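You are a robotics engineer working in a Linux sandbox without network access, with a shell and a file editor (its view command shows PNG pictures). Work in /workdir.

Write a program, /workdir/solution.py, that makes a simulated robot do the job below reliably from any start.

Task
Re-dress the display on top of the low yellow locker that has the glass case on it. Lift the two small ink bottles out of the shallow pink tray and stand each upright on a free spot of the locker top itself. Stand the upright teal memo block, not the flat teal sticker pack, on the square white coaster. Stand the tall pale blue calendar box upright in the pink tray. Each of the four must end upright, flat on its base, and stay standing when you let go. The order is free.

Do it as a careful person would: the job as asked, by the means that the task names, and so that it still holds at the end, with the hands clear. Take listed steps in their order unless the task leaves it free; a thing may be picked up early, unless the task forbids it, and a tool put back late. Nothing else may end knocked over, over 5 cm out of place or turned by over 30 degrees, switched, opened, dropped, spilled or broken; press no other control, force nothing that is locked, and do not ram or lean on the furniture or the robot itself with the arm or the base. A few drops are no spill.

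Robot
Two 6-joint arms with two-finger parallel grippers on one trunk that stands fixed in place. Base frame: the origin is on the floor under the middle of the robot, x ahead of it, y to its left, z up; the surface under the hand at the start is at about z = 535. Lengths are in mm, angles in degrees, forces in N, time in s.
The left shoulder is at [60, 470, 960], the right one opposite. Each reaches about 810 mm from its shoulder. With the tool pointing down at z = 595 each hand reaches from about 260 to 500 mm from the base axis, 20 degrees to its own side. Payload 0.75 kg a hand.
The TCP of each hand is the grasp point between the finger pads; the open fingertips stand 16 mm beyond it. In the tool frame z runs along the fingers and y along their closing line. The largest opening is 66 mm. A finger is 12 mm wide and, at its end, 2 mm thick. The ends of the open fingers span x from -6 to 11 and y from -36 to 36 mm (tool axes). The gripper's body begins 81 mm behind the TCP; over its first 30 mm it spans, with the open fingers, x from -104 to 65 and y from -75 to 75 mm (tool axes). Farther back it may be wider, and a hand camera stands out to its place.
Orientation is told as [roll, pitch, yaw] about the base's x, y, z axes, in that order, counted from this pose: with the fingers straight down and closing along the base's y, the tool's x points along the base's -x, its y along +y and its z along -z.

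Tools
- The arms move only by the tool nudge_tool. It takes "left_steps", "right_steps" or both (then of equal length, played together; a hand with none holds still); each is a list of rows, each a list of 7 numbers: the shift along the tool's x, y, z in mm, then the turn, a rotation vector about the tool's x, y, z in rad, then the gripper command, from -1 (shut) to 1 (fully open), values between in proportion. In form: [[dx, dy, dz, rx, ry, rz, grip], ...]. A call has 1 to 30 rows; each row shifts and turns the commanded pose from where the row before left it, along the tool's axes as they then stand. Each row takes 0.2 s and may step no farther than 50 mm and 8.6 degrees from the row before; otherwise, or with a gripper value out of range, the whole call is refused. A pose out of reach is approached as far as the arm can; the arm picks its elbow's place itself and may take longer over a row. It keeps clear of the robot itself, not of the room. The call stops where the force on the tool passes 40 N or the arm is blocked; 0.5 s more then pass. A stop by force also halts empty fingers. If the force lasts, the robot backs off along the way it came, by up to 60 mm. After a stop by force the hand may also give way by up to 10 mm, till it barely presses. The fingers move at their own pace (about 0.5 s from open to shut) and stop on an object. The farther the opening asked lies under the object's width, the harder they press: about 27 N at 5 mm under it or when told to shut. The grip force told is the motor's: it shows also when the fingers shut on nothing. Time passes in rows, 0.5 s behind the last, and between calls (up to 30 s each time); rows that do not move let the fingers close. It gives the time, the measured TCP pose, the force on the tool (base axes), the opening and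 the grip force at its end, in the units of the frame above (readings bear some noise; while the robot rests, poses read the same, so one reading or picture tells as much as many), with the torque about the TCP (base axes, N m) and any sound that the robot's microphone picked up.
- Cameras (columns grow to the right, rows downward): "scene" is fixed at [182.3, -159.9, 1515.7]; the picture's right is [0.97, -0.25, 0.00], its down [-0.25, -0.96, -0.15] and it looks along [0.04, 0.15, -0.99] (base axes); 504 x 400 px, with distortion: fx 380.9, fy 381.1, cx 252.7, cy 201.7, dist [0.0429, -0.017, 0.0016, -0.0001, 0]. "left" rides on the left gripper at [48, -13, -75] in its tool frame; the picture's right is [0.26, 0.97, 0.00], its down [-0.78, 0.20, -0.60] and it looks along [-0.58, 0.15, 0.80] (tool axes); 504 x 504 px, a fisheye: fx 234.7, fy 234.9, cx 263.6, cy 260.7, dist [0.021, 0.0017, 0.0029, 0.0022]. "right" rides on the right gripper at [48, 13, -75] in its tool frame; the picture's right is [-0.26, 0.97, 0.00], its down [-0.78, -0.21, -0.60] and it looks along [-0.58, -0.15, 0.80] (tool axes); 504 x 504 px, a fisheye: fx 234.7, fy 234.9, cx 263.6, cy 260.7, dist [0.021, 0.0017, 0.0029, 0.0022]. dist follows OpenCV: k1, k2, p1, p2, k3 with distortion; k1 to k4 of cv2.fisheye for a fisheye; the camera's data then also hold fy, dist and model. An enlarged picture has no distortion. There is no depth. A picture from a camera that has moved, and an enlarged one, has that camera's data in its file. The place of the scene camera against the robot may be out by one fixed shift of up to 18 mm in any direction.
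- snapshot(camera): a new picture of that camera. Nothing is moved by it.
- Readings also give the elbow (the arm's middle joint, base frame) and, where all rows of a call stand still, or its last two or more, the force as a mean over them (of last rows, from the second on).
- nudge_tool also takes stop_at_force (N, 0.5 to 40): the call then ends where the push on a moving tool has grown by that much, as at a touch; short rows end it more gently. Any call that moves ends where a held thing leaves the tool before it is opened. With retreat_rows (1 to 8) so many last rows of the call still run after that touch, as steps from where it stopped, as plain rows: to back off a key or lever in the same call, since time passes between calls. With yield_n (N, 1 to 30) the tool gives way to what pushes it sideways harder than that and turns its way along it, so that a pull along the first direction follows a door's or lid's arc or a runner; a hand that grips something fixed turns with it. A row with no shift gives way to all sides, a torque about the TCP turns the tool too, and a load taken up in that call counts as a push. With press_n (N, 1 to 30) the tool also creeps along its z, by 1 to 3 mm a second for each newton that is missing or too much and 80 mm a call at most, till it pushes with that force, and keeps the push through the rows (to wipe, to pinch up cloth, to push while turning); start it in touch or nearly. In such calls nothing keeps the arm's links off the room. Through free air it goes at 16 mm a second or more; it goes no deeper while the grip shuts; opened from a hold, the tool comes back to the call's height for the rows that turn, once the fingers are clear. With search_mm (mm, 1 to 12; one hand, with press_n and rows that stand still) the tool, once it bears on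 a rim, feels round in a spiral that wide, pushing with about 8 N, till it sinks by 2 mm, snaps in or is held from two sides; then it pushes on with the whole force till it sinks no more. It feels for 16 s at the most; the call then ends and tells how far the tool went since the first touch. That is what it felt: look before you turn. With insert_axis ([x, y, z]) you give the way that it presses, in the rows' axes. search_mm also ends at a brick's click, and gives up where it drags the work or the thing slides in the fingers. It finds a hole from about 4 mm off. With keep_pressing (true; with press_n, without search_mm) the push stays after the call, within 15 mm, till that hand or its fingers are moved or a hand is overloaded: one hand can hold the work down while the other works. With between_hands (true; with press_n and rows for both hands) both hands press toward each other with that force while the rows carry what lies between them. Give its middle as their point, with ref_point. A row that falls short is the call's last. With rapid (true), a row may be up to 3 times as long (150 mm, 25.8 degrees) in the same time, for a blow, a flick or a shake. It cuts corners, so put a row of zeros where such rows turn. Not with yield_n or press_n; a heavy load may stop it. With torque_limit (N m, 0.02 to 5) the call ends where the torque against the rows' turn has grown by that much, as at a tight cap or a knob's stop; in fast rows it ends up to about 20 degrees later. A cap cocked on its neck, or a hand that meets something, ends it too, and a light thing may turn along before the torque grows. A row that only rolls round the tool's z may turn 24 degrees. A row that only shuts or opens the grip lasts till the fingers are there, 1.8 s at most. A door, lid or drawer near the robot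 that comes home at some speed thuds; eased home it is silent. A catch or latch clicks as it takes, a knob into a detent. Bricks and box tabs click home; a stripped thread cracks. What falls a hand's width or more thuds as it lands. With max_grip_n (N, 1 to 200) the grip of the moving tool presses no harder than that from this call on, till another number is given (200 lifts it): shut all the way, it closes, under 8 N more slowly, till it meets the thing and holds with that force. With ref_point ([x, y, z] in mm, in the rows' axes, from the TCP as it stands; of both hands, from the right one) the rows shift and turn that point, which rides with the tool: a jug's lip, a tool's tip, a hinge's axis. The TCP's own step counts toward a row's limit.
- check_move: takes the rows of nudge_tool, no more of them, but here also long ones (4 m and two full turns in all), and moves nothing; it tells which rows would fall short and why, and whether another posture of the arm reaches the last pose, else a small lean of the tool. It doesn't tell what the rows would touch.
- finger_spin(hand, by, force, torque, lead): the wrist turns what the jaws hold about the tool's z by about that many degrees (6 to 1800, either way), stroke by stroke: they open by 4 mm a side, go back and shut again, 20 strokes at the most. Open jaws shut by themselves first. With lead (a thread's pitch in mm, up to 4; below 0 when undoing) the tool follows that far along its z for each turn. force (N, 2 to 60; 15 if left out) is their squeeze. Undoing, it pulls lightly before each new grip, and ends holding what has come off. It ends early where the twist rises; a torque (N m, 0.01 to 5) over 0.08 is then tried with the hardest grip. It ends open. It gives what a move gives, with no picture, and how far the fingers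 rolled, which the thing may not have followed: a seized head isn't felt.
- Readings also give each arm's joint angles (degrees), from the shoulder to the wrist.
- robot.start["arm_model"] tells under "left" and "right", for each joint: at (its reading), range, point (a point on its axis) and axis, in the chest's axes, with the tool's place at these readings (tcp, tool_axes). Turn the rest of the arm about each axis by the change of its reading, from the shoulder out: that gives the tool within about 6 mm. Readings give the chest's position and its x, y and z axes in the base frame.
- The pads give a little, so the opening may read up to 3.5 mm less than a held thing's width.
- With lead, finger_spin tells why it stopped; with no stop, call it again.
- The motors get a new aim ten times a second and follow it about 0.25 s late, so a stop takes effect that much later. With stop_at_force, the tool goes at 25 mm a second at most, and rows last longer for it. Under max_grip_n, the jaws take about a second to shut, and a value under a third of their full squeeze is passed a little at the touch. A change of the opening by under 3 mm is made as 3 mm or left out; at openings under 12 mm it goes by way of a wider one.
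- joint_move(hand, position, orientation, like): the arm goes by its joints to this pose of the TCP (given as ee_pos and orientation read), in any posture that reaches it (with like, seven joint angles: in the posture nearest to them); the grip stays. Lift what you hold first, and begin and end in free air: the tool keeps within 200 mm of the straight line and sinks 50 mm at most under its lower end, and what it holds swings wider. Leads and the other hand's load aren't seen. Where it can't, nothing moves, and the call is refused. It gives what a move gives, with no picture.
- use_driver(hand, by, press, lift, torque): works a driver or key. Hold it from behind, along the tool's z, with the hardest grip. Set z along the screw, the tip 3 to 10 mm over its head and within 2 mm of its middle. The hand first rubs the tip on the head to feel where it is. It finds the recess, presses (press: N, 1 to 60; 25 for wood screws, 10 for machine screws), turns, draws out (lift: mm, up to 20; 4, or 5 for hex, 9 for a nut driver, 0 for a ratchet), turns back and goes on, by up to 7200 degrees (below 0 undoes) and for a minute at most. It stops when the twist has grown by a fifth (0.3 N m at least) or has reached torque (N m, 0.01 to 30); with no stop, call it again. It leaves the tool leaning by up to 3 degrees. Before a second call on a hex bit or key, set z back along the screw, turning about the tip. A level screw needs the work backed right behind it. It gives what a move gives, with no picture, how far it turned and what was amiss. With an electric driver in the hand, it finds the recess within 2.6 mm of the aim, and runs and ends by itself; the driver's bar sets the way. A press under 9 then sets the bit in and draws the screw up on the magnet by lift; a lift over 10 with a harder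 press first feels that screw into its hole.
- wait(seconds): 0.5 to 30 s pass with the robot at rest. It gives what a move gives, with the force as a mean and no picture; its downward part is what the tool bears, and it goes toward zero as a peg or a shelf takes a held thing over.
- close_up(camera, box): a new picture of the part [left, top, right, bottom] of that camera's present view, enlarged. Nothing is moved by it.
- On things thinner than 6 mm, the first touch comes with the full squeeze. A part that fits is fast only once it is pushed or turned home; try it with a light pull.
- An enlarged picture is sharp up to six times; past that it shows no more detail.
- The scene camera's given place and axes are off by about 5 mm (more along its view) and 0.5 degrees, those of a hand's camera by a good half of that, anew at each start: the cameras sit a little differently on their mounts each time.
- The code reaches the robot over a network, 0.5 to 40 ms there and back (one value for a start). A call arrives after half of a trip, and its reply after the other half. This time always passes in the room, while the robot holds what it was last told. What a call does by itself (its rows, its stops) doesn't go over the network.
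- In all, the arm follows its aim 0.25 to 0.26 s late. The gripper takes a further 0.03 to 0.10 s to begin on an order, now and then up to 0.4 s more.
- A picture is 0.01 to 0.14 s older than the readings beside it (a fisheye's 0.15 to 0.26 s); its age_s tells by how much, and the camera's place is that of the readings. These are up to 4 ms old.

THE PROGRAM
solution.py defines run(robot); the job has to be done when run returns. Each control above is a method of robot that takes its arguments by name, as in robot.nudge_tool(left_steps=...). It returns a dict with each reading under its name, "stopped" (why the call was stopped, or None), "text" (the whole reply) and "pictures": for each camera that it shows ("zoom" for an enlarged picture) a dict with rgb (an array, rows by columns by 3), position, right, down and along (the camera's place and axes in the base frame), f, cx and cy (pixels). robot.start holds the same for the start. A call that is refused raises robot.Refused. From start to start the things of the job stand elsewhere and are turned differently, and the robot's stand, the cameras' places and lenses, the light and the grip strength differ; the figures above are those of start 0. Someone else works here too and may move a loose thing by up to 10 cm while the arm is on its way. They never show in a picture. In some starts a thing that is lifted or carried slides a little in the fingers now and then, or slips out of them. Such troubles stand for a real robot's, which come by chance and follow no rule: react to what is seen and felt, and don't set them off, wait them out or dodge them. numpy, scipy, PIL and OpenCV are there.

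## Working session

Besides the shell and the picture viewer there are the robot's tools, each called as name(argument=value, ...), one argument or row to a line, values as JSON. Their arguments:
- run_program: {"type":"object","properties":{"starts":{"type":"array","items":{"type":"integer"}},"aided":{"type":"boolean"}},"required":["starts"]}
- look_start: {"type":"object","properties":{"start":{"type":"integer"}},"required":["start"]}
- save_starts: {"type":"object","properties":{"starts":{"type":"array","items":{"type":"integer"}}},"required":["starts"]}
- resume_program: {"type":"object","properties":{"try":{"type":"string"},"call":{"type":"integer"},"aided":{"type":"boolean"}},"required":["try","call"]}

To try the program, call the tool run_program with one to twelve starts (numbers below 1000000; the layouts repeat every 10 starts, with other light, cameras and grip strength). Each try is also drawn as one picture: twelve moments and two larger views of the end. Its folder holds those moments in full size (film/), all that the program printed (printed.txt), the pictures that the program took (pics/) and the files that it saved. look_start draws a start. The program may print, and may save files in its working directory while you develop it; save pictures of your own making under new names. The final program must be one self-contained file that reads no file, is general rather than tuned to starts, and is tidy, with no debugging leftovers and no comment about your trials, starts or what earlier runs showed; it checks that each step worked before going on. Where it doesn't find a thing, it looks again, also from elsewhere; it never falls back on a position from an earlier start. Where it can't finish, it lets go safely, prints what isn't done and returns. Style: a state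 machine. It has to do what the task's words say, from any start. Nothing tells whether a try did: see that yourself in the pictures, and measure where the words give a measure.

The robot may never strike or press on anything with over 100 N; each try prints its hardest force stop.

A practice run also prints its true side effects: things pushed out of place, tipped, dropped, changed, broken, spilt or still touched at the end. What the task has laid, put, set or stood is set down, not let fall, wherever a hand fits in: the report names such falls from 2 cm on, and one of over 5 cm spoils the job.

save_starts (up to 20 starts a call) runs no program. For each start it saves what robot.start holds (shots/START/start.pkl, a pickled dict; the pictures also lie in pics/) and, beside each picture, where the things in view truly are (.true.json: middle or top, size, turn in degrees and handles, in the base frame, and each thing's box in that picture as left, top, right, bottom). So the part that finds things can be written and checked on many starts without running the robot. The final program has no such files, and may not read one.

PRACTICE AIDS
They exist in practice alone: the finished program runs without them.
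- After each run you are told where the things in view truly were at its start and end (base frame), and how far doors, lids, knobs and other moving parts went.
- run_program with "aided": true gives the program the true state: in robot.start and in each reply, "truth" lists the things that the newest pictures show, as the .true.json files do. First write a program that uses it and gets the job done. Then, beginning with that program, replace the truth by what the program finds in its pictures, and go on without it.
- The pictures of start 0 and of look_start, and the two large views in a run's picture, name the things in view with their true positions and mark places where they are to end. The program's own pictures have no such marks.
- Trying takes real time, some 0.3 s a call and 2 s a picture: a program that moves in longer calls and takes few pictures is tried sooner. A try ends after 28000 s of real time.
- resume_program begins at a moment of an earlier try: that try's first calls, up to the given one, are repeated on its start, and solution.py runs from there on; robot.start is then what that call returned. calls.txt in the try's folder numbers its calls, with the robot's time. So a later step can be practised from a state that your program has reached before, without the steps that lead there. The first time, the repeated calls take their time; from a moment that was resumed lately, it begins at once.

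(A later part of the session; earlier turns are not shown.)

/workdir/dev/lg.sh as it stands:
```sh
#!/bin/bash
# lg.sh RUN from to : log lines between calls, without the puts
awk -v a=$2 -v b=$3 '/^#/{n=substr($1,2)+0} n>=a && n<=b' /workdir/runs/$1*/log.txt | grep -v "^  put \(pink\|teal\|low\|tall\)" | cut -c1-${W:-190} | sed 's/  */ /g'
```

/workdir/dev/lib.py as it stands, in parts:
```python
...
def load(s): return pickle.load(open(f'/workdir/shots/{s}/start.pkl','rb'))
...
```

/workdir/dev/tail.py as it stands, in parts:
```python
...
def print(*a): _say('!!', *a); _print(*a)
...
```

View /workdir/view/o.png

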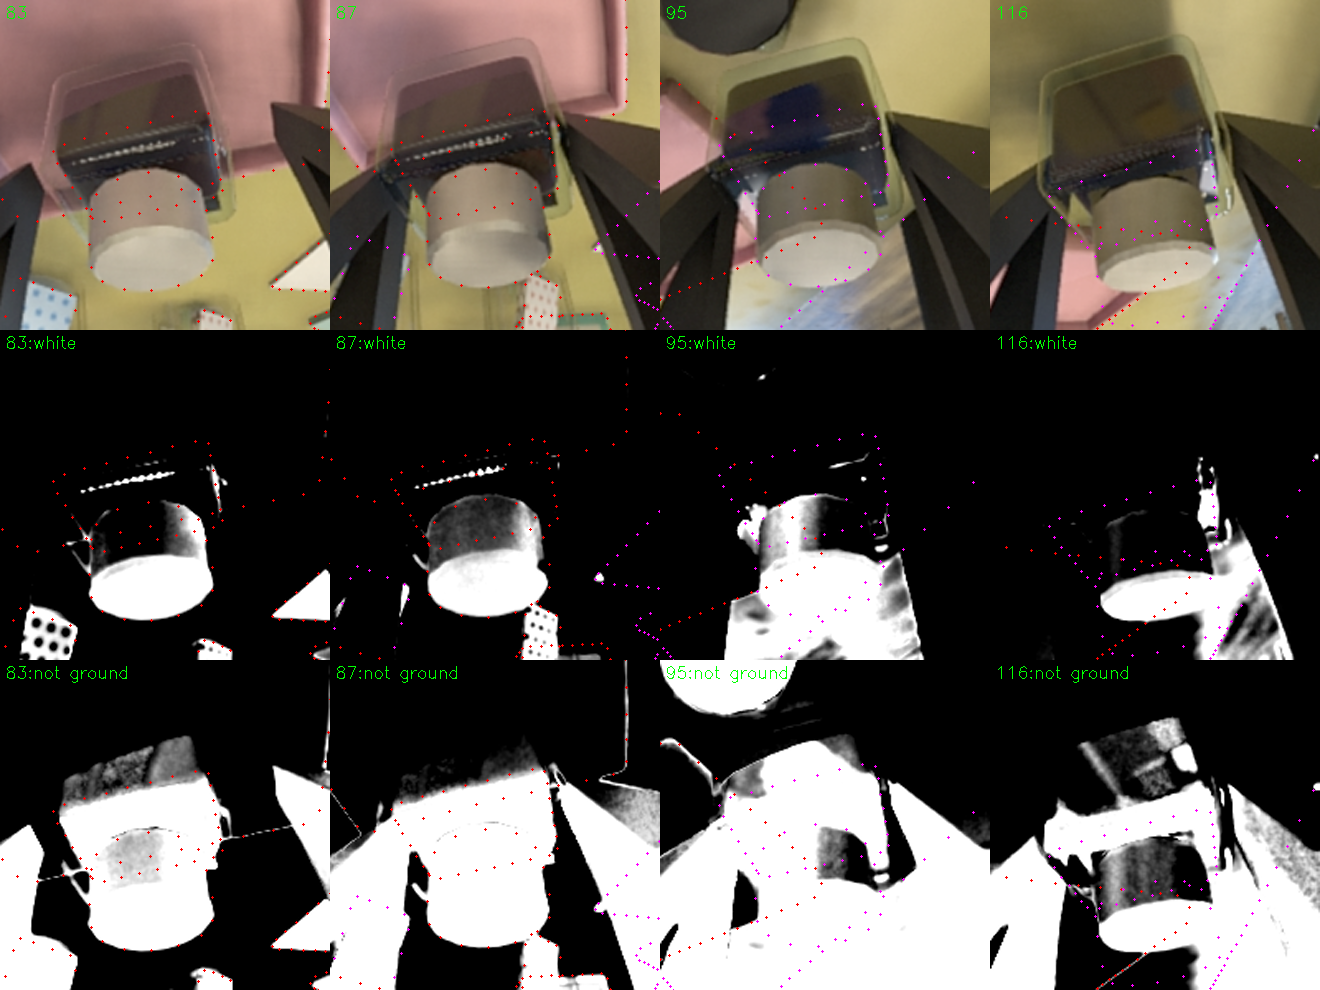

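```bash
cd /workdir && export OMP_NUM_THREADS=1 OPENBLAS_NUM_THREADS=1 && W=175 dev/lg.sh 013_start40 24 80 | grep -v "route\|put coa\|put whi" | grep -v "move r 2 " | cut -c1-150 | head -70; python3 - <<'EOF'
import pickle
D=pickle.load(open('/workdir/runs/013_start40/log.pkl','rb')); print([i+1 for i,x in enumerate(D['log'][:125]) if x[0]=='snapshot'])
EOF
```

```text
#26 look r 1.4s [-7.3 5.1 -0.6 2.1 -0.7 -6.1] tra 88/56 coa 16/81 mem 87/20 whi 66/61 bla 89/63 tea 53/100 pin 30/100 tal 88/25
== take
 put black-capped bottle [ 368. -191.9 539. ] yaw 15 up 1.00 
== lift
#28 move r 5 [ 368. -191.6 586.5] err [ 0.7 0.5 -1.7 -0.1 0.1 -0.1] F [ 9.5 9.1 -16.9] w 41.1
 put black-capped bottle [ 370. -195.1 563.1] yaw 15 up 1.00 
 put black-capped bottle [ 368.2 -183.9 547. ] yaw 14 up 0.91 
#32 look r 2.5s [-7.2 4.5 -0.6 2.1 -0.7 -6.1] tra 86/47 coa 65/52 whi 66/61 bla 86/39 tea 53/100 pin 65/100 hold [ -9. -0.1 40.5 -112.5 111.9 -18.3]
!! lift: the black-capped bottle does not sit in the fingers as it did
== recover
== try_again
 put black-capped bottle [ 367.1 -183.8 546.6] yaw 14 up 0.91 
 put black-capped bottle [ 371.3 -186.9 550.9] yaw 14 up 0.90 
 put black-capped bottle [ 369.3 -179.1 535. ] yaw 14 up 0.90 
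 put black-capped bottle [ 376.1 -190.3 542.4] yaw 16 up 0.94 
#34 look r 2.8s [-7.3 4.2 -0.6 2.1 -0.7 -6.1] tra 90/45 coa 70/52 whi 65/59 bla 71/36 tea 53/100 pin 69/100 hold [ -9.1 -0.2 40.7 -112.6 111.9 -18.1]
== set_aside
#35 move r 12 [ 365.7 -182.3 585.8] err [-0.5 -0.2 0.3 -0.3 0.1 -0.5] F [-10.8 -13.5 11.4] w 41.1
== set_down
 put black-capped bottle [ 366.2 -192.8 545.2] yaw 34 up 1.00 
 put black-capped bottle [ 367.8 -189.9 541.3] yaw 35 up 0.99 
#36 look r 2.0s [-11.6 5.1 -3.8 3.4 -1.6 -5.2] tra 100/43 cal 100/24 whi 73/59 bla 72/47 hold [ -9.4 -2.3 42.3 -112.2 111.8 -17.7]
 put black-capped bottle [ 367. -192.6 543.8] yaw 34 up 1.00 
#40 look r 0.4s [-11.6 4.8 -3.8 3.2 -1.6 -5.2] tra 100/45 cal 100/28 whi 76/56 bla 83/47 hold [ -9.7 -2.9 43.3 -112.4 111.9 -17.7]
 put black-capped bottle [ 366.7 -191.6 545.7] yaw 34 up 1.00 
#43 look r 1.7s [-11.6 4.9 -3.7 3.1 -1.6 -5.3] tra 95/45 cal 100/28 whi 76/56 bla 77/47 hold [ -9.7 -2.9 43.2 -112.4 111.9 -17.7]
#44 move r 4 [ 363.6 -183.4 585.3] err [ 1.3 2. 1. 0.2 -0.4 0.1] F [-10.6 -13.9 10.7] w 41.1
#45 move r 4 [ 363.6 -183.4 582.3] err [0.9 0.8 2. 0.1 0. 0.2] F [-8.1 -8.7 10.8] w 41.1
== release
 put black-capped bottle [ 368.2 -189.8 539. ] yaw 34 up 1.00 
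#47 move r 13 [ 350.1 -144.6 675.7] err [-1.9 -1.4 -4. -0.6 0.3 -0.2] F [ 1.3 0.5 -9. ] w 66.0
 put black-capped bottle [ 356.7 -181.5 539. ] yaw 37 up 1.00 
 put black-capped bottle [ 357. -183. 539.] yaw 24 up 1.00 
 put black-capped bottle [ 360. -180. 539.] yaw -52 up 1.00 
 put black-capped bottle [ 357. -183. 539.] yaw 56 up 1.00 
#48 look r 3.7s [-12.1 4.4 -3.2 3.2 -1.5 -5.2] loc 82/16 tra 100/86 coa 84/86 cal 80/50 whi 94/84 bla 78/52 tea 70/38 low 100/27
== choose
pick black-capped bottle 1.0s cost 12.2 right at [ 356.7 -181.5 539. ] tool z [-0.13, 0.17, -0.98] q [ 37.9 14.2 79.6 24.5 28.7 -117.4]
== approach
#49 move r 12 [ 372.4 -202.2 688.3] err [ 1.9 3.4 2. 0.7 -0.4 0.1] F [ 9.5 8. -6.8] w 66.0
 put black-capped bottle [ 356.4 -181.8 539. ] yaw 37 up 1.00 
#50 look r 3.3s [-6.4 1.8 1.3 0.8 0. -6.2] loc 39/21 tra 73/93 coa 67/81 cal 100/20 whi 81/86 bla 68/56 tea 75/30 low 100/55
#51 move r 12 [ 362.4 -189.8 613. ] err [-1. 1. 0.3 -0.2 0.3 0.3] F [-8.6 -7.7 9.2] w 66.0
 put black-capped bottle [ 356.5 -181.9 539. ] yaw 37 up 1.00 
#53 look r 3.6s [-5.7 2.3 0.3 0.4 -0.2 -6.2] loc 25/16 tra 91/75 coa 31/100 whi 60/79 bla 76/59 tea 71/26 low 100/13
 put black-capped bottle [ 359.4 -186.2 538.9] yaw 40 up 1.00 
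#55 look r 3.5s [-6. 2.4 0.3 0.3 -0.3 -6.2] loc 25/16 tra 91/72 coa 26/100 whi 68/72 bla 75/63 low 100/13
#56 move r 8 [ 359.4 -186.2 565.9] err [ 1.2 1.2 0.6 0.2 -0.1 0.5] F [-9.4 -7.6 12. ] w 66.0
 put black-capped bottle [ 359.4 -186.3 538.8] yaw 40 up 1.00 
#59 look r 3.4s [-5.7 2.8 0.3 0.6 -0.2 -6.2] loc 4/11 tra 100/47 coa 19/68 whi 57/43 bla 44/40
!! approach: the black-capped bottle is not seen where it should be
== recover
== back_off
#61 move r 11 [ 370.1 -198.9 643.5] err [-0.6 1.1 -1.3 -0. 0.2 0.3] F [ 11.9 7.9 -14. ] w 66.0
 put black-capped bottle [ 359.4 -186.4 538.9] yaw 40 up 1.00 
#63 look r 3.1s [-5.7 2. 0.7 0.5 -0.2 -6.1] loc 30/18 tra 89/79 coa 44/89 whi 67/77 bla 77/70 low 100/33
== survey
#65 move r 42 [ 300. -450. 850.] err [ 0.6 1.6 2.7 0.6 -1. 0.1] F [14.3 2.5 -6.8] w 66.0
#66 look s 0.5s [ 0.4 -0.4 -3.6 -0.1 0.1 0.1] loc 83/60 tra 100/100 coa 100/100 mem 80/100 cal 98/100 whi 75/93 bla 54/75 tea 100/100 pin 88/100 tal 8
== choose
pick black-capped bottle 1.1s cost 13.6 right at [ 359.1 -185.7 538.8] tool z [-0.2, 0.24, -0.95] q [34.7 12.9 78.1 34.5 33.3 48.4]
== approach
#67 move r 23 [ 383.8 -215.4 684.7] err [-3.6 -4.4 -6. -0.8 1.3 -0.1] F [-12.3 -8.3 8.6] w 66.0
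#68 look r 0.3s [-4.5 -0.9 -1.2 -0.2 -0.7 -6.2] loc 72/18 tra 97/89 whi 77/81 bla 80/59 low 100/38
#69 move r 11 [ 368.6 -196.7 611.4] err [-0.5 0.5 2. 0.1 0. -0. ] F [-9.8 -8.5 11.3] w 66.0
#71 look r 0.3s [-4.4 -1.2 -1.1 -0.5 -0.6 -6.4] tra 100/78 whi 76/77 bla 90/47 low 100/16
#72 move r 8 [ 359. -185.1 565.6] err [ 1.1 -0.1 -1. -0.4 -0.2 -0.2] F [-9.4 -7.6 11.9] w 66.0
 put black-capped bottle [ 359. -185. 538.6] yaw 40 up 1.00 
 put black-capped bottle [ 357. -180. 539.] yaw 40 up 1.00 
 put black-capped bottle [ 357. -177. 539.] yaw -20 up 1.00 
[3, 5, 8, 12, 17, 22, 26, 32, 34, 36, 40, 43, 48, 50, 53, 55, 59, 63, 66, 68, 71, 75, 81, 83, 85, 87, 89, 91, 93, 95, 97, 101, 103, 105, 107, 110, 113, 115]
```

```bash
cd /workdir && ls && wc -l src/*.py && cat dev/build.sh && cat src/a_geometry.py src/b_things.py
```

```text
dev
pics
runs
shots
solution.py
src
start0
view
  175 src/a_geometry.py
  116 src/b_things.py
  175 src/c_view.py
  181 src/d_arm.py
  362 src/e_world.py
  236 src/f_plan.py
  371 src/g_job.py
 1616 total
#!/bin/bash
cd /workdir; cat src/[a-z]_*.py > solution.py
if [ "$1" != final ]; then
python3 - <<'PY' >> solution.py
import re
s=open('/workdir/src/g_job.py').read(); s=s[s.index('# --- states'):]
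print('STATES =',[n for n in re.findall(r'    def (\w+)\(self\):',s)])
PY
cat dev/tail.py >> solution.py; fi
python3 -c "import solution" && wc -l solution.py
"""Re-dress the display on the yellow locker.

The arms read their own pose only roughly, so every picture is matched against
the outlines of the known things: one filter keeps the poses of the things and
the errors of the cameras. A state machine then moves one thing at a time and
looks again after every step. Lengths are in mm, angles in rad.
"""
import itertools

import cv2
import numpy as np
from scipy.spatial import ConvexHull
from scipy.spatial.transform import Rotation

TOP = 535.0  # height of the locker top
DEG = np.pi / 180
TOOL_DOWN = np.diag([-1.0, 1.0, -1.0, 1.0])
HANDS = ("left", "right")
BARRED = 1000.0  # the cost of what cannot be done


# ------------------------------------------------------------------ geometry

def frame(shift=(0, 0, 0), turn=(0, 0, 0)):
    """Poses (..., 4, 4) from shifts and rotation vectors."""
    shift, turn = np.broadcast_arrays(np.asarray(shift, float), np.asarray(turn, float))
    pose = np.zeros(shift.shape[:-1] + (4, 4))
    rotation = Rotation.from_rotvec(turn.reshape(-1, 3).copy()).as_matrix()
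    pose[..., :3, :3] = rotation.reshape(shift.shape + (3,))
    pose[..., :3, 3] = shift
    pose[..., 3, 3] = 1
    return pose


def vec(x, y, z):
    return np.stack(np.broadcast_arrays(x, y, z), -1).astype(float)


def flat(x, y, z, yaw):
    """Level poses."""
    return frame(vec(x, y, z), vec(0, 0, yaw))


def heading(pose):
    return np.arctan2(pose[1, 0], pose[0, 0])


def grid(*axes):
    """All combinations of the given values, one flat array for each."""
    return [a.ravel() for a in np.meshgrid(*axes, indexing="ij")]


def unit(v):
    return v / (np.linalg.norm(v, axis=-1, keepdims=True) + 1e-12)


def ramp(x, zero, one):
    return np.clip((x - zero) / (one - zero), 0, 1)


def closeness(gap, wanted):
    """A cost that grows as a gap shrinks below the wanted one, and bars a touch."""
    return 8 * ramp(gap, wanted, 0) ** 2 + 40 * ramp(gap, wanted / 2, 0) ** 2 + BARRED * (gap < 2) * (1.1 - gap / 20)


def turned(pose, vectors):
    return vectors @ np.swapaxes(pose[..., :3, :3], -1, -2)


def placed(pose, points):
    return turned(pose, points) + pose[..., None, :3, 3]


def inverse(pose):
    back = np.zeros_like(pose)
    back[..., :3, :3] = np.swapaxes(pose[..., :3, :3], -1, -2)
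    back[..., :3, 3] = -(back[..., :3, :3] @ pose[..., :3, 3:])[..., 0]
    back[..., 3, 3] = 1
    return back


def nudged(pose, step):
    """The pose shifted by step[:3] and turned about its own origin by step[3:] (base axes)."""
    step = np.asarray(step, float)
    new = frame(turn=step[..., 3:]) @ pose
    new[..., :3, 3] = pose[..., :3, 3] + step[..., :3]
    return new


def difference(start, end):
    """The step that nudged() needs to get from start to end."""
    rotation = end[..., :3, :3] @ np.swapaxes(start[..., :3, :3], -1, -2)
    turn = Rotation.from_matrix(rotation.reshape(-1, 3, 3)).as_rotvec().reshape(rotation.shape[:-1])
    return np.concatenate([end[..., :3, 3] - start[..., :3, 3], turn], -1)


def leverage(pose, points, directions):
    """How far each part of such a step moves these points along these directions."""
    return np.c_[directions, np.cross(points - pose[:3, 3], directions)]


def offset(start, end):
    """How far apart two poses are; a degree counts about as much as a millimetre."""
    return np.linalg.norm(difference(start, end) * (1, 1, 1, 50, 50, 50), axis=-1)


def between(start, end, spin, shares):
    """Poses along the straight line from start to end that turn by spin about the vertical."""
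    rest = difference(start, nudged(end, (0, 0, 0, 0, 0, -spin)))
    return nudged(nudged(start, shares[:, None] * rest), shares[:, None] * (0, 0, 0, 0, 0, spin))


def raised(pose, height):
    return frame(vec(0, 0, height)) @ pose


def block(x, y, z):
    """Corners of a box; each argument is a (low, high) pair or a centred size."""
    spans = [(-s / 2, s / 2) if np.isscalar(s) else s for s in (x, y, z)]
    return np.array(list(itertools.product(*spans)), float)


def drum(radius, low, high):
    angle, z = grid(np.arange(12) * 30 * DEG, [low, high])
    return vec(radius * np.cos(angle), radius * np.sin(angle), z)


class Solid:
    """A convex piece. One with a colour shows in pictures; one without is clear glass or robot."""

    def __init__(self, corners, colour=None, pitch=11.0, keep=None, roughness=0.4):
        hull = ConvexHull(corners)
        self.corners, self.colour, self.roughness = corners, colour, roughness
        self.centre = corners.mean(0)
        self.radius = np.linalg.norm(corners - self.centre, axis=1).max()
        self.planes = np.unique(hull.equations.round(5) + 0.0, axis=0)
        points, tangents, faces = [], [], []
        for i, others in enumerate(hull.neighbors):
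            for j in others[others > i]:
                normals = hull.equations[[i, j], :3]
                a, b = corners[np.intersect1d(hull.simplices[i], hull.simplices[j])]
                if normals[0] @ normals[1] > 0.9999 or (keep and not keep(a, b)):
                    continue
                count = max(1, round(np.linalg.norm(b - a) / pitch))
                points += [a + (b - a) * (k + 0.5) / count for k in range(count)]
                tangents += [unit(b - a)] * count
                faces += [normals] * count
        self.points, self.tangents, self.faces = map(np.array, (points, tangents, faces))
        self.skin = np.vstack([corners, self.points])

    def outline(self, pose, eye):
        """Edge points, their outward directions as seen from eye, and which lie on the silhouette."""
        points = placed(pose, self.points)
        sight = points - eye
        first, second = (turned(pose, self.faces[:, k]) for k in (0, 1))
        rim = ((first * sight).sum(-1) < 0) != ((second * sight).sum(-1) < 0)
        outward = unit(np.cross(turned(pose, self.tangents), sight))
        outward *= np.sign((outward * (first + second)).sum(-1, keepdims=True))
        return points, outward, rim

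    def distance(self, pose, points):
        """Distance of points from the piece, negative inside (a lower bound off its edges)."""
        local = placed(inverse(pose), points)
        return (local @ self.planes[:, :3].T + self.planes[:, 3]).max(-1)

    def hides(self, pose, eye, points, grow=0.0):
        """Which points cannot be seen from eye for this piece."""
        back = inverse(pose)
        start, end = (placed(back, p) @ self.planes[:, :3].T + self.planes[:, 3] - grow
                      for p in (eye[None], points))
        share = start / (start - end + 1e-12)
        enter = np.where(start > 0, np.where(end < 0, share, 2), 0).max(-1)
        leave = np.where((start <= 0) & (end > 0), share, 1).min(-1)
        return enter < leave


# -------------------------------------------------------------------- things

class Thing:
    """A known shape (origin in the middle of its base) and where it is believed to be."""

    def __init__(self, name, solids, size=None, period=180, hard=None):
        self.name, self.solids, self.size = name, solids, size
        self.hard = hard or solids  # what can be bumped into
        self.period = period * DEG  # it looks the same after this turn
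        self.furniture = name == "locker"
        self.shown = [s for s in solids if s.colour]
        self.skin = np.vstack([s.skin for s in solids])
        self.pose = None
        self.known = False  # found, and not missed since
        self.handled = False  # it may have been knocked over
        self.dropped = False  # it fell, and has not been set down since
        self.hold = None  # its pose in the tool frame while it is held
        self.sure_hold = None  # the last such pose that was beyond doubt
        self.visible = 0.0  # share of its outline that the last picture could show
        self.sighting = 0.0  # share of that which the picture confirmed
        self.small = self.shown[-1].radius < 30

    @property
    def middle(self):
        return placed(self.pose, self.solids[0].centre[None])[0]

    @property
    def bottom(self):
        return placed(self.pose, self.skin)[:, 2].min()

    @property
    def top(self):
        return placed(self.pose, self.skin)[:, 2].max()

    @property
    def upright(self):
        return self.pose[2, 2] > np.cos(10 * DEG)

    @property
    def in_sight(self):
        """Whether the last picture showed it where it is believed to be."""
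        return self.visible >= 0.15 and self.sighting >= 0.5

    @property
    def beyond_doubt(self):
        return self.visible >= 0.25 and self.sighting >= 0.8

    @property
    def evidence(self):
        """How strongly the last picture spoke for its pose (or against it, below zero)."""
        return self.visible * (self.sighting - 0.5)

    def fits(self, opening):
        """Whether fingers this far apart can be holding it."""
        return min(abs(opening + 1.5 - width) for width in self.size) < 4

    def rests(self):
        """The ways in which it can lie on a level surface, the upright one first."""
        if self.size is None:
            return [np.eye(4)]
        ways = [frame(turn=turn) @ frame(-vec(0, 0, self.size[2] / 2))
                for turn in ((90 * DEG, 0, 0), (0, 90 * DEG, 0))]
        return [np.eye(4)] + [raised(way, -placed(way, self.skin)[:, 2].min()) for way in ways]


def carton(name, size, colour, movable=False, period=180):
    solid = Solid(block(size[0], size[1], (0, size[2])), colour)
    return Thing(name, [solid], size if movable else None, period)


def tray(length, width, height, wall):
    rims = [block(length, sorted((side * width / 2, side * (width / 2 - wall))), (0, height)) for side in (-1, 1)]
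    rims += [block(sorted((side * length / 2, side * (length / 2 - wall))), width, (0, height)) for side in (-1, 1)]
    hard = [Solid(corners) for corners in (block(length, width, (0, wall)), *rims)]
    return Thing("tray", [Solid(block(length, width, (0, height)), "pink")], hard=hard)


def bottle(name, cap_colour):
    """Of a bottle, only the ink's surface and the cap look the same from every side."""
    solids = [Solid(block(42, 34, (0, 38))),
              Solid(block(35.5, 27.5, (29, 32)), "not ground", 5, roughness=0.8),
              Solid(drum(13, 42, 56), cap_colour, 7)]
    return Thing(name, solids, (42, 34, 56), hard=solids[::2])


def bookmark_glass(name, height, lean, middle, colour):
    strips = placed(frame(middle, (0, lean * DEG, 0)), block(7, 36, 200))
    return Thing(name, [Solid(drum(34, 0, height)), Solid(strips, colour, 14, roughness=2)], period=1)


LOCKER_DEPTH = 400.0


def make_things():
    def long_top_edge(a, b):
        return a[2] == b[2] == 0 and a[0] == b[0]

    locker = Solid(block(LOCKER_DEPTH, 1100, (-400, 0)), "yellow", 20, long_top_edge)
    wall = Solid(block((LOCKER_DEPTH / 2 + 22, 400), 1800, (0, 900)), pitch=2000)
    shelf = Solid(block((151, 312), 322, (110, 750)), "shelf blue", 25, lambda a, b: min(a[2], b[2]) < 750, 3)
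    margin = Solid(block((151, 312), 440, (110, 750)), pitch=25)
    return [
        Thing("locker", [locker, shelf, margin, wall]),
        tray(139.4, 109.4, 13.4, 4),
        carton("coaster", (95, 95, 4), "white", period=90),
        carton("memo block", (85, 30, 100), "teal", True),
        carton("calendar box", (120, 45, 110), "pale blue", True),
        bottle("white-capped bottle", "white"),
        bottle("black-capped bottle", "dark"),
        carton("teal sticker pack", (55, 75, 8), "mint"),
        carton("pink sticker pack", (55, 75, 8), "salmon"),
        bookmark_glass("tall glass", 130, 15, (13, 0, 105), "cream"),
        bookmark_glass("low glass", 75, 28, (31, 0, 98), "pale blue"),
    ]
```

```bash
cd /workdir && cat src/c_view.py src/d_arm.py
```

```text
# ------------------------------------------------------------------ pictures

def lens_pose(picture):
    axes = np.array([picture[k] for k in ("right", "down", "along")], float).T
    return frame(picture["position"], Rotation.from_matrix(axes).as_rotvec())


def patches(pixels, gap):
    """The groups of these pixels that lie within gap of each other, the largest first."""
    groups = cv2.connectedComponents(cv2.dilate(pixels.astype(np.uint8), np.ones((gap, gap))))[1] * pixels
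    sizes = np.bincount(groups.ravel())[1:]
    return [groups == 1 + k for k in np.argsort(-sizes) if sizes[k] > 20]


def hull(pixels):
    filled = np.zeros(pixels.shape, np.uint8)
    return cv2.fillConvexPoly(filled, cv2.convexHull(cv2.findNonZero(pixels.astype(np.uint8))), 1) > 0


def largest_patch(pixels):
    groups = patches(cv2.medianBlur(pixels.astype(np.uint8), 3) > 0, 13)
    return (hull(groups[0]) if groups else np.zeros(pixels.shape)).astype(np.float32)


class View:
    """One picture with its lens. Colours are told relative to the locker's yellow."""

    def __init__(self, picture):
        self.lens = picture
        self.f = picture["f"]
        self.pose = lens_pose(picture)
        self.screens = []  # (solid, pose, grow) of the robot's parts
        self.rgb = picture["rgb"].astype(np.float32)
        self.colours = self.classify()
        self.inside = np.zeros(self.rgb.shape[:2], np.float32)
        self.inside[3:-3, 3:-3] = 1
        if picture.get("model") == "fisheye":
            row, column = np.indices(self.inside.shape)
            self.inside *= np.hypot(column - picture["cx"], row - picture["cy"]) < 1.11 * self.f

    def classify(self):
        """For each colour, how well each pixel fits it (0 to 1)."""
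        log = np.log(cv2.GaussianBlur(self.rgb, (0, 0), 0.7) + 6)
        light, red, blue = log[..., 1], log[..., 0] - log[..., 1], log[..., 2] - log[..., 1]
        top = (blue < -0.35) & (np.abs(red - 0.07) < 0.2) & (light > np.log(50))
        if top.sum() > 500:
            top &= light >= np.percentile(light[top], 40)
            typical = [np.median(c[top]) for c in (light, red, blue)]
        else:
            typical = np.log(150), 0.1, -0.56
        light, red, blue = (c - np.float32(t) for c, t in zip((light, red, blue), typical))
        blue = blue * np.float32(-0.56 / typical[2])

        def band(x, a, b, c, d):
            return np.minimum(ramp(x, a, b), ramp(x, d, c))

        lit = ramp(light, -1.6, -1.3)
        pale = ramp(blue, 0.22, 0.36) * ramp(light, -1.0, -0.7)
        yellow = ramp(blue, 0.28, 0.16) * band(red, -0.28, -0.18, 0.1, 0.18) * lit
        pink = ramp(red, 0.07, 0.16) * ramp(blue, 0.16, 0.3) * ramp(light + red, -1.4, -1.1)
        ground = np.maximum(yellow, pink)
        return {
            "yellow": yellow,
            "pink": pink,
            "teal": ramp(red, -0.25, -0.36) * band(blue, 0.08, 0.2, 0.62, 0.75) * lit,
            "white": pale * band(red, -0.26, -0.19, 0.0, 0.07),
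            "cream": pale * band(red, -0.16, -0.11, 0.07, 0.14),
            "pale blue": pale * band(red, -0.42, -0.32, -0.07, 0.0) * ramp(blue, 0.3, 0.48),
            "mint": pale * band(red, -0.4, -0.33, -0.17, -0.1) * ramp(blue, 0.66, 0.58),
            "salmon": pale * band(red, 0.0, 0.06, 0.18, 0.25),
            "dark": ramp(light + red, 0.0, -0.3) * (1 - ground),
            "not ground": 1 - ground,
            "shelf blue": largest_patch((blue - red > 1.02) & (blue > 0.68) & (lit > 0.5)),
            "ground": ground,
        }

    @property
    def eye(self):
        return self.pose[:3, 3]

    def project(self, points):
        lens = self.lens
        x, y, z = np.moveaxis(((points - self.eye) @ self.pose[:3, :3]).astype(np.float32), -1, 0)
        k = [float(v) for v in lens.get("dist", [0] * 5)]
        if lens.get("model") == "fisheye":
            radius = np.hypot(x, y) + 1e-6
            angle = np.arctan2(radius, z)
            r2 = angle * angle
            scale = angle * (1 + r2 * (k[0] + r2 * (k[1] + r2 * (k[2] + r2 * k[3])))) / radius
            x, y = x * scale, y * scale
        else:
            x, y = (np.clip(c / np.maximum(z, 1), -2, 2) for c in (x, y))
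            r2 = x * x + y * y
            scale = 1 + r2 * (k[0] + r2 * (k[1] + r2 * k[4]))
            x, y = (x * scale + 2 * k[2] * x * y + k[3] * (r2 + 2 * x * x),
                    y * scale + 2 * k[3] * x * y + k[2] * (r2 + 2 * y * y))
        return x * self.f + lens["cx"], y * lens.get("fy", self.f) + lens["cy"]

    def sample(self, image, points):
        """The image's values where these points appear."""
        shape = points.shape[:-1]
        count = int(np.prod(shape))
        maps = [np.resize(c.astype(np.float32), (count // 1024 + 1, 1024))
                for c in self.project(points)]
        values = cv2.remap(image, *maps, cv2.INTER_LINEAR)
        return values.reshape((-1,) + image.shape[2:])[:count].reshape(shape + image.shape[2:])

    def sees(self, points, screens=()):
        """Which points are in the picture and neither behind the robot nor behind the screens."""
        seen = self.sample(self.inside, points) > 0.99
        for solid, pose, grow in [*self.screens, *screens]:
            seen[seen] = ~solid.hides(pose, self.eye, points[seen], grow)
        return seen

    def mask(self, solids):
        """The pixels that these (solid, pose) pairs cover."""
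        covered = np.zeros(self.inside.shape, np.float32)
        for solid, pose in solids:
            points = placed(pose, solid.skin)
            points = points[unit(points - self.eye) @ self.pose[:3, 2] > 0.2]
            if len(points):
                hull = cv2.convexHull(np.stack(self.project(points), -1).round().astype(np.int32))
                cv2.fillConvexPoly(covered, hull, 1)
        return covered

    def pixel(self, points):
        """The size of a pixel at these points."""
        return np.linalg.norm(points - self.eye, axis=-1, keepdims=True) / self.f

    def edges(self, colour, points, outward, reach):
        """How many pixels outward of each point this colour ends, and where an end was found."""
        step = outward * self.pixel(points)
        offsets = np.arange(-reach - 3, reach + 3.1, 0.5)
        lines = points[:, None] + step[:, None] * offsets[:, None]
        fit = self.sample(self.colours[colour], lines)
        mean = (fit[:, :-4] + fit[:, 1:-3] + fit[:, 2:-2] + fit[:, 3:-1] + fit[:, 4:]) / 5
        drop = mean[:, :-8] - mean[:, 8:] + 0.2 * (fit[:, 5:-7] - fit[:, 7:-5])
        best = np.argmax(drop * (1 - 0.4 * np.abs(offsets[6:-6]) / reach), 1)
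        found = drop[np.arange(len(points)), best] > 0.45
        where = offsets[6:-6][best]
        for _ in range(2):  # the share of the inner colour, blind to shade on the background
            across = where[:, None] + np.arange(-3, 3.1, 0.5)
            rgb = self.sample(self.rgb, points[:, None] + step[:, None] * across[..., None])
            outer = rgb[:, -2:].mean(1)
            contrast = rgb[:, :3].mean(1) - outer
            probe = contrast - 0.8 * unit(outer) * (contrast * unit(outer)).sum(1, keepdims=True)
            share = ((rgb[:, 2:-2] - outer[:, None]) * probe[:, None]).sum(2)
            share /= (contrast * probe).sum(1, keepdims=True) + 1e-6
            where = where - 2.25 + 0.5 * np.clip(share, 0, 1).sum(1)
        found &= np.linalg.norm(contrast, axis=1) > 12
        found &= self.sample(self.inside, points + step * (where[:, None] + 2)) > 0.99
        return where, found

    def likeness(self, thing, poses, free):
        """For many poses: how well the thing's colours fill its outline and end there, in the free pixels."""
        product = 1
        for solid in thing.shown:
            points, outward, rim = solid.outline(poses, self.eye)
            sight = unit(points - self.eye)
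            for other in thing.shown:
                if other is not solid:
                    rim &= ~other.hides(poses, self.eye, points)
            weight = rim * np.linalg.norm(np.cross(turned(poses, solid.tangents), sight), axis=-1)
            margin = outward * np.maximum(max(2.5, solid.radius / 45), 1.5 * self.pixel(points))
            colour = self.colours[solid.colour]
            around = (1 - 0.8 * colour) * (1 if thing.furniture else 0.6 + 0.4 * self.colours["ground"])
            inner, outer = (self.sample(np.dstack([self.rgb, image]), side[rim])
                            for image, side in ((colour, points - margin), (around, points + margin)))
            contrast = ramp(np.abs(inner - outer)[:, :3].max(1), 8, 30)
            fit = np.zeros(rim.shape)
            fit[rim] = inner[:, 3] * np.maximum(outer[:, 3], 0.5 * contrast)
            fit[rim] += (0.25 - fit[rim]) * (1 - self.sample(free, points[rim]))
            product = product * ((weight * fit).sum(-1) + 0.3) / (weight.sum(-1) + 1)
        return product ** (1 / len(thing.shown))


# ---------------------------------------------------------------------- arms

def finger(side):
    profile = ((16, -6, 6, 2.5), (-40, -12, 30, 17), (-58, -15, 33, 19), (-85, -15, 22, 20))
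    return Solid(np.array([(x, side * y, z) for z, *span, thick in profile
                           for x in span for y in (0, thick)], float))


FINGERS = {side: finger(side) for side in (-1, 1)}
UPPER_ARM, FOREARM, WRIST = 305.9, 300.0, 200.0
LINK = Solid(block((-40, 330), 100, 120), pitch=400)
RAIL_SHADOW = Solid(block((-400, -100), 2000, (-100, -61)), pitch=2000)  # hidden from a hand's own camera
OPEN = 66.0
# Joints: waist, rise of the upper arm, bend of the elbow, then roll, pitch and roll of the wrist.
LOWEST = np.array([-150, 9.7, 15, -120, 12, -171]) * DEG
HIGHEST = np.array([150, 150, 150, 120, 120, 171]) * DEG
EASY = np.array([10, 5, 15, 30, 15, 20]) * DEG  # a comfortable distance from those limits
SAG = np.array([0, 0.42, 0.1, 0, 0, 0]) * DEG  # a joint trails its command by SAG +- FRICTION
FRICTION = np.array([0.12, 1.05, 0.28, 0.06, 0.1, 0.05]) * DEG
BEAM = Solid(block((-200, 177), 2000, (-182, -97)), pitch=2000)  # it carries the arms; from the chest
# Balls (x, y, z, radius) on forearm and hand that have to stay off that beam.
FOREARM_BALLS = np.array([(x, 0, 0, 26) for x in (150, 200, 250, 300)], float)
HAND_BALLS = np.array([(0, 0, -160, 28), (0, 0, -120, 28), (-78, 0, -112, 24), (50, 0, -77, 8),
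                       (0, 63, -95, 15), (0, -63, -95, 15)], float)


def tool_pose(reply, hand):
    turn = Rotation.from_euler("xyz", reply[f"{hand}_orientation"], degrees=True)
    return frame(reply[f"{hand}_ee_pos"], turn.as_rotvec()) @ TOOL_DOWN


class Trouble(Exception):
    """A step did not work."""


class Camera:
    """A camera on a carrier whose pose is read with a small error."""

    def __init__(self, name, read, picture):
        self.name, self.read = name, read
        self.mount = inverse(read) @ lens_pose(picture)
        self.error = np.zeros(6)
        self.influence = np.eye(6)  # how each part of the error moves the pose
        self.pose = self.last_look = read

    def locate(self):
        self.pose = nudged(self.read, self.error)


class Arm(Camera):
    """One arm. All poses that go in or out are true ones; the reading's error is allowed for."""

    def __init__(self, robot, name):
        super().__init__(name, tool_pose(robot.start, name), robot.start["pictures"][name])
        self.robot = robot
        self.side = 1 if name == "left" else -1
        self.chest = frame(robot.start["chest position"])
        self.shoulder = self.chest[:3, 3] + (60, 470 * self.side, 0)
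        self.error = np.zeros(18)  # six parts each: in base axes, at the joints, in tool axes
        self.grip = 1.0
        self.slack = np.zeros(6)  # where in its friction band each joint is, -1 to 1
        self.load = None
        self.body = [Solid(block((-24, 28), 150, (-112, -81))),
                     Solid(block(80, 80, (-240, -100)), pitch=20),
                     Solid(block((-104, -30), 46, (-145, -81))),
                     Solid(block((38, 65), sorted((0, -28 * self.side)), (-92, -62)))]
        self.take(robot.start)

    def take(self, reply):
        self.read, self.opening = tool_pose(reply, self.name), reply[f"{self.name}_gripper_width"]
        self.locate()

    def locate(self):
        joints = self.solve(self.read) + self.error[6:12]
        tool, moved = self.links(joints)[2], self.links(joints + 1e-4 * np.eye(6))[2]
        self.pose = nudged(tool, self.error[:6]) @ frame(self.error[12:15], self.error[15:])
        self.influence = np.hstack([np.eye(6), difference(tool, moved).T / 1e-4,
                                    np.kron(np.eye(2), self.pose[:3, :3])])

    def parts(self, opening=None):
        """The hand's solids with their poses in the tool frame."""
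        half = (self.opening if opening is None else opening) / 2
        return ([(solid, frame((0, side * half, 0))) for side, solid in FINGERS.items()]
                + [(solid, np.eye(4)) for solid in self.body])

    def links(self, joints):
        """Frames of upper arm, forearm and tool for these joint angles."""
        waist, rise, bend, roll, pitch, twist = np.moveaxis(joints, -1, 0)
        upper = frame(self.shoulder, vec(0, 0, waist)) @ frame(turn=vec(0, -rise, 0))
        fore = upper @ frame((UPPER_ARM, 0, 0), vec(0, bend, 0))
        tool = (fore @ frame((FOREARM, 0, 0), vec(roll, 0, 0)) @ frame(turn=vec(0, pitch, 0))
                @ frame(turn=vec(twist, 0, 0)) @ frame((WRIST, 0, 0), (0, 90 * DEG, 0)))
        return upper, fore, tool

    def joints(self, poses):
        """The joint angles that the motors read at these poses."""
        tools = poses @ inverse(frame(self.error[12:15], self.error[15:]))
        return self.solve(nudged(tools, -self.error[:6])) - self.error[6:12]

    def solve(self, poses):
        """The joint angles for which links() gives these poses of the tool."""
        x, y, z = np.moveaxis(poses[..., :3, 3] - WRIST * poses[..., :3, 2] - self.shoulder, -1, 0)
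        stretch = (x * x + y * y + z * z - UPPER_ARM ** 2 - FOREARM ** 2) / (2 * UPPER_ARM * FOREARM)
        waist, bend = np.arctan2(y, x), np.arccos(np.clip(stretch, -1, 1))
        rise = np.arctan2(z, np.hypot(x, y)) + np.arctan2(FOREARM * np.sin(bend),
                                                          UPPER_ARM + FOREARM * np.cos(bend))
        fore = frame(turn=vec(0, 0, waist)) @ frame(turn=vec(0, bend - rise, 0))
        m = inverse(fore) @ poses @ frame(turn=(0, -90 * DEG, 0))
        return np.stack([waist, rise, bend, np.arctan2(m[..., 1, 0], -m[..., 2, 0]),
                         np.arccos(np.clip(m[..., 0, 0], -1, 1)),
                         np.arctan2(m[..., 0, 1], m[..., 0, 2])], -1)

    def strain(self, poses):
        """A cost for poses near the joints' limits or the robot's body; BARRED or more beyond."""
        joints = self.joints(poses)
        margin = np.minimum(joints - LOWEST, HIGHEST - joints)
        cost = (6 * ramp(margin, EASY, 0) ** 2 + BARRED * (margin < 0) * (1 - margin)).sum(-1)
        gap = np.min([(BEAM.distance(self.chest, placed(link, balls[:, :3])) - balls[:, 3]).min(-1)
                      for link, balls in zip(self.links(joints)[1:], (FOREARM_BALLS, HAND_BALLS))], 0)
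        return cost + closeness(gap - 4, 25)

    def follow(self, poses, **options):
        """Go through the poses, one a row, leading each joint by what friction holds it back."""
        joints = self.joints(np.array([self.pose, *poses]))
        if np.abs(np.diff(joints, axis=0)).max() > 90 * DEG:
            raise Trouble("the wrist cannot turn that way")
        slack = [self.slack]
        for change in np.diff(joints, axis=0):
            slack.append(np.clip(slack[-1] + change / (0.06 * DEG), -1, 1))
        commands = self.links(joints + SAG + FRICTION * np.array(slack))[2]
        rows = []
        for step in difference(np.eye(4), inverse(commands[:-1]) @ commands[1:]):
            count = int(max(np.linalg.norm(step[:3]) / 48, np.linalg.norm(step[3:]) / 0.145)) + 1
            rows += [np.r_[turned(frame(turn=-step[3:] * k / count), step[:3]), step[3:]] / count
                     for k in range(count)]
        self.slack = slack[-1]
        self.play(rows + [np.zeros(6)] * 2, **options)
        if offset(self.pose, poses[-1]) > 35:
            raise Trouble(f"the {self.name} arm fell short of its goal")

    def line(self, start, end, speed):
        """Poses in a straight line, at most speed mm or 7 degrees apart, with a soft start and end."""
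        spin = self.spin(start, end)
        step = 10 * difference(*between(start, end, spin, np.array([0, 0.1])))
        length = max(np.linalg.norm(step[:3]) / speed, np.linalg.norm(step[3:]) / (7 * DEG))
        shares = np.linspace(0, 1, int(1.6 * length) + 3)[1:]
        return between(start, end, spin, shares - 0.095 * np.sin(2 * np.pi * shares))

    def move(self, *goals, speed=35.0, **options):
        corners = [self.pose, *goals]
        self.follow(np.concatenate([self.line(a, b, speed) for a, b in zip(corners, corners[1:])]), **options)

    def reach(self, goal, speed=12.0):
        """Move, and make up for what the soft joints fell short."""
        for _ in range(4):
            if offset(self.pose, goal) < 1.2:
                break
            self.move(goal, speed=speed)

    def spin(self, start, end):
        """The turn about the vertical from start to end, the way round that the wrist allows."""
        a, b = self.joints(np.array([start, end]))
        expected = (b - a) @ (1, 0, 0, -1, 0, -1)
        m = end[:3, :3] @ start[:3, :3].T
        angle = np.arctan2(m[1, 0] - m[0, 1], m[0, 0] + m[1, 1])
        return expected + (angle - expected + np.pi) % (2 * np.pi) - np.pi

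    def set_grip(self, opening, **options):
        self.grip = 2 * opening / OPEN - 1
        self.play([np.zeros(6)] * 4, **options)

    def play(self, rows, **options):
        for first in range(0, len(rows), 30):
            steps = [[*map(float, row), self.grip] for row in rows[first:first + 30]]
            reply = self.robot.nudge_tool(**{f"{self.name}_steps": steps}, **options)
            self.take(reply)
            if reply["stopped"]:
                self.slack = np.zeros(6)
                raise Trouble(f"the {self.name} arm stopped: {reply['stopped']}")
```

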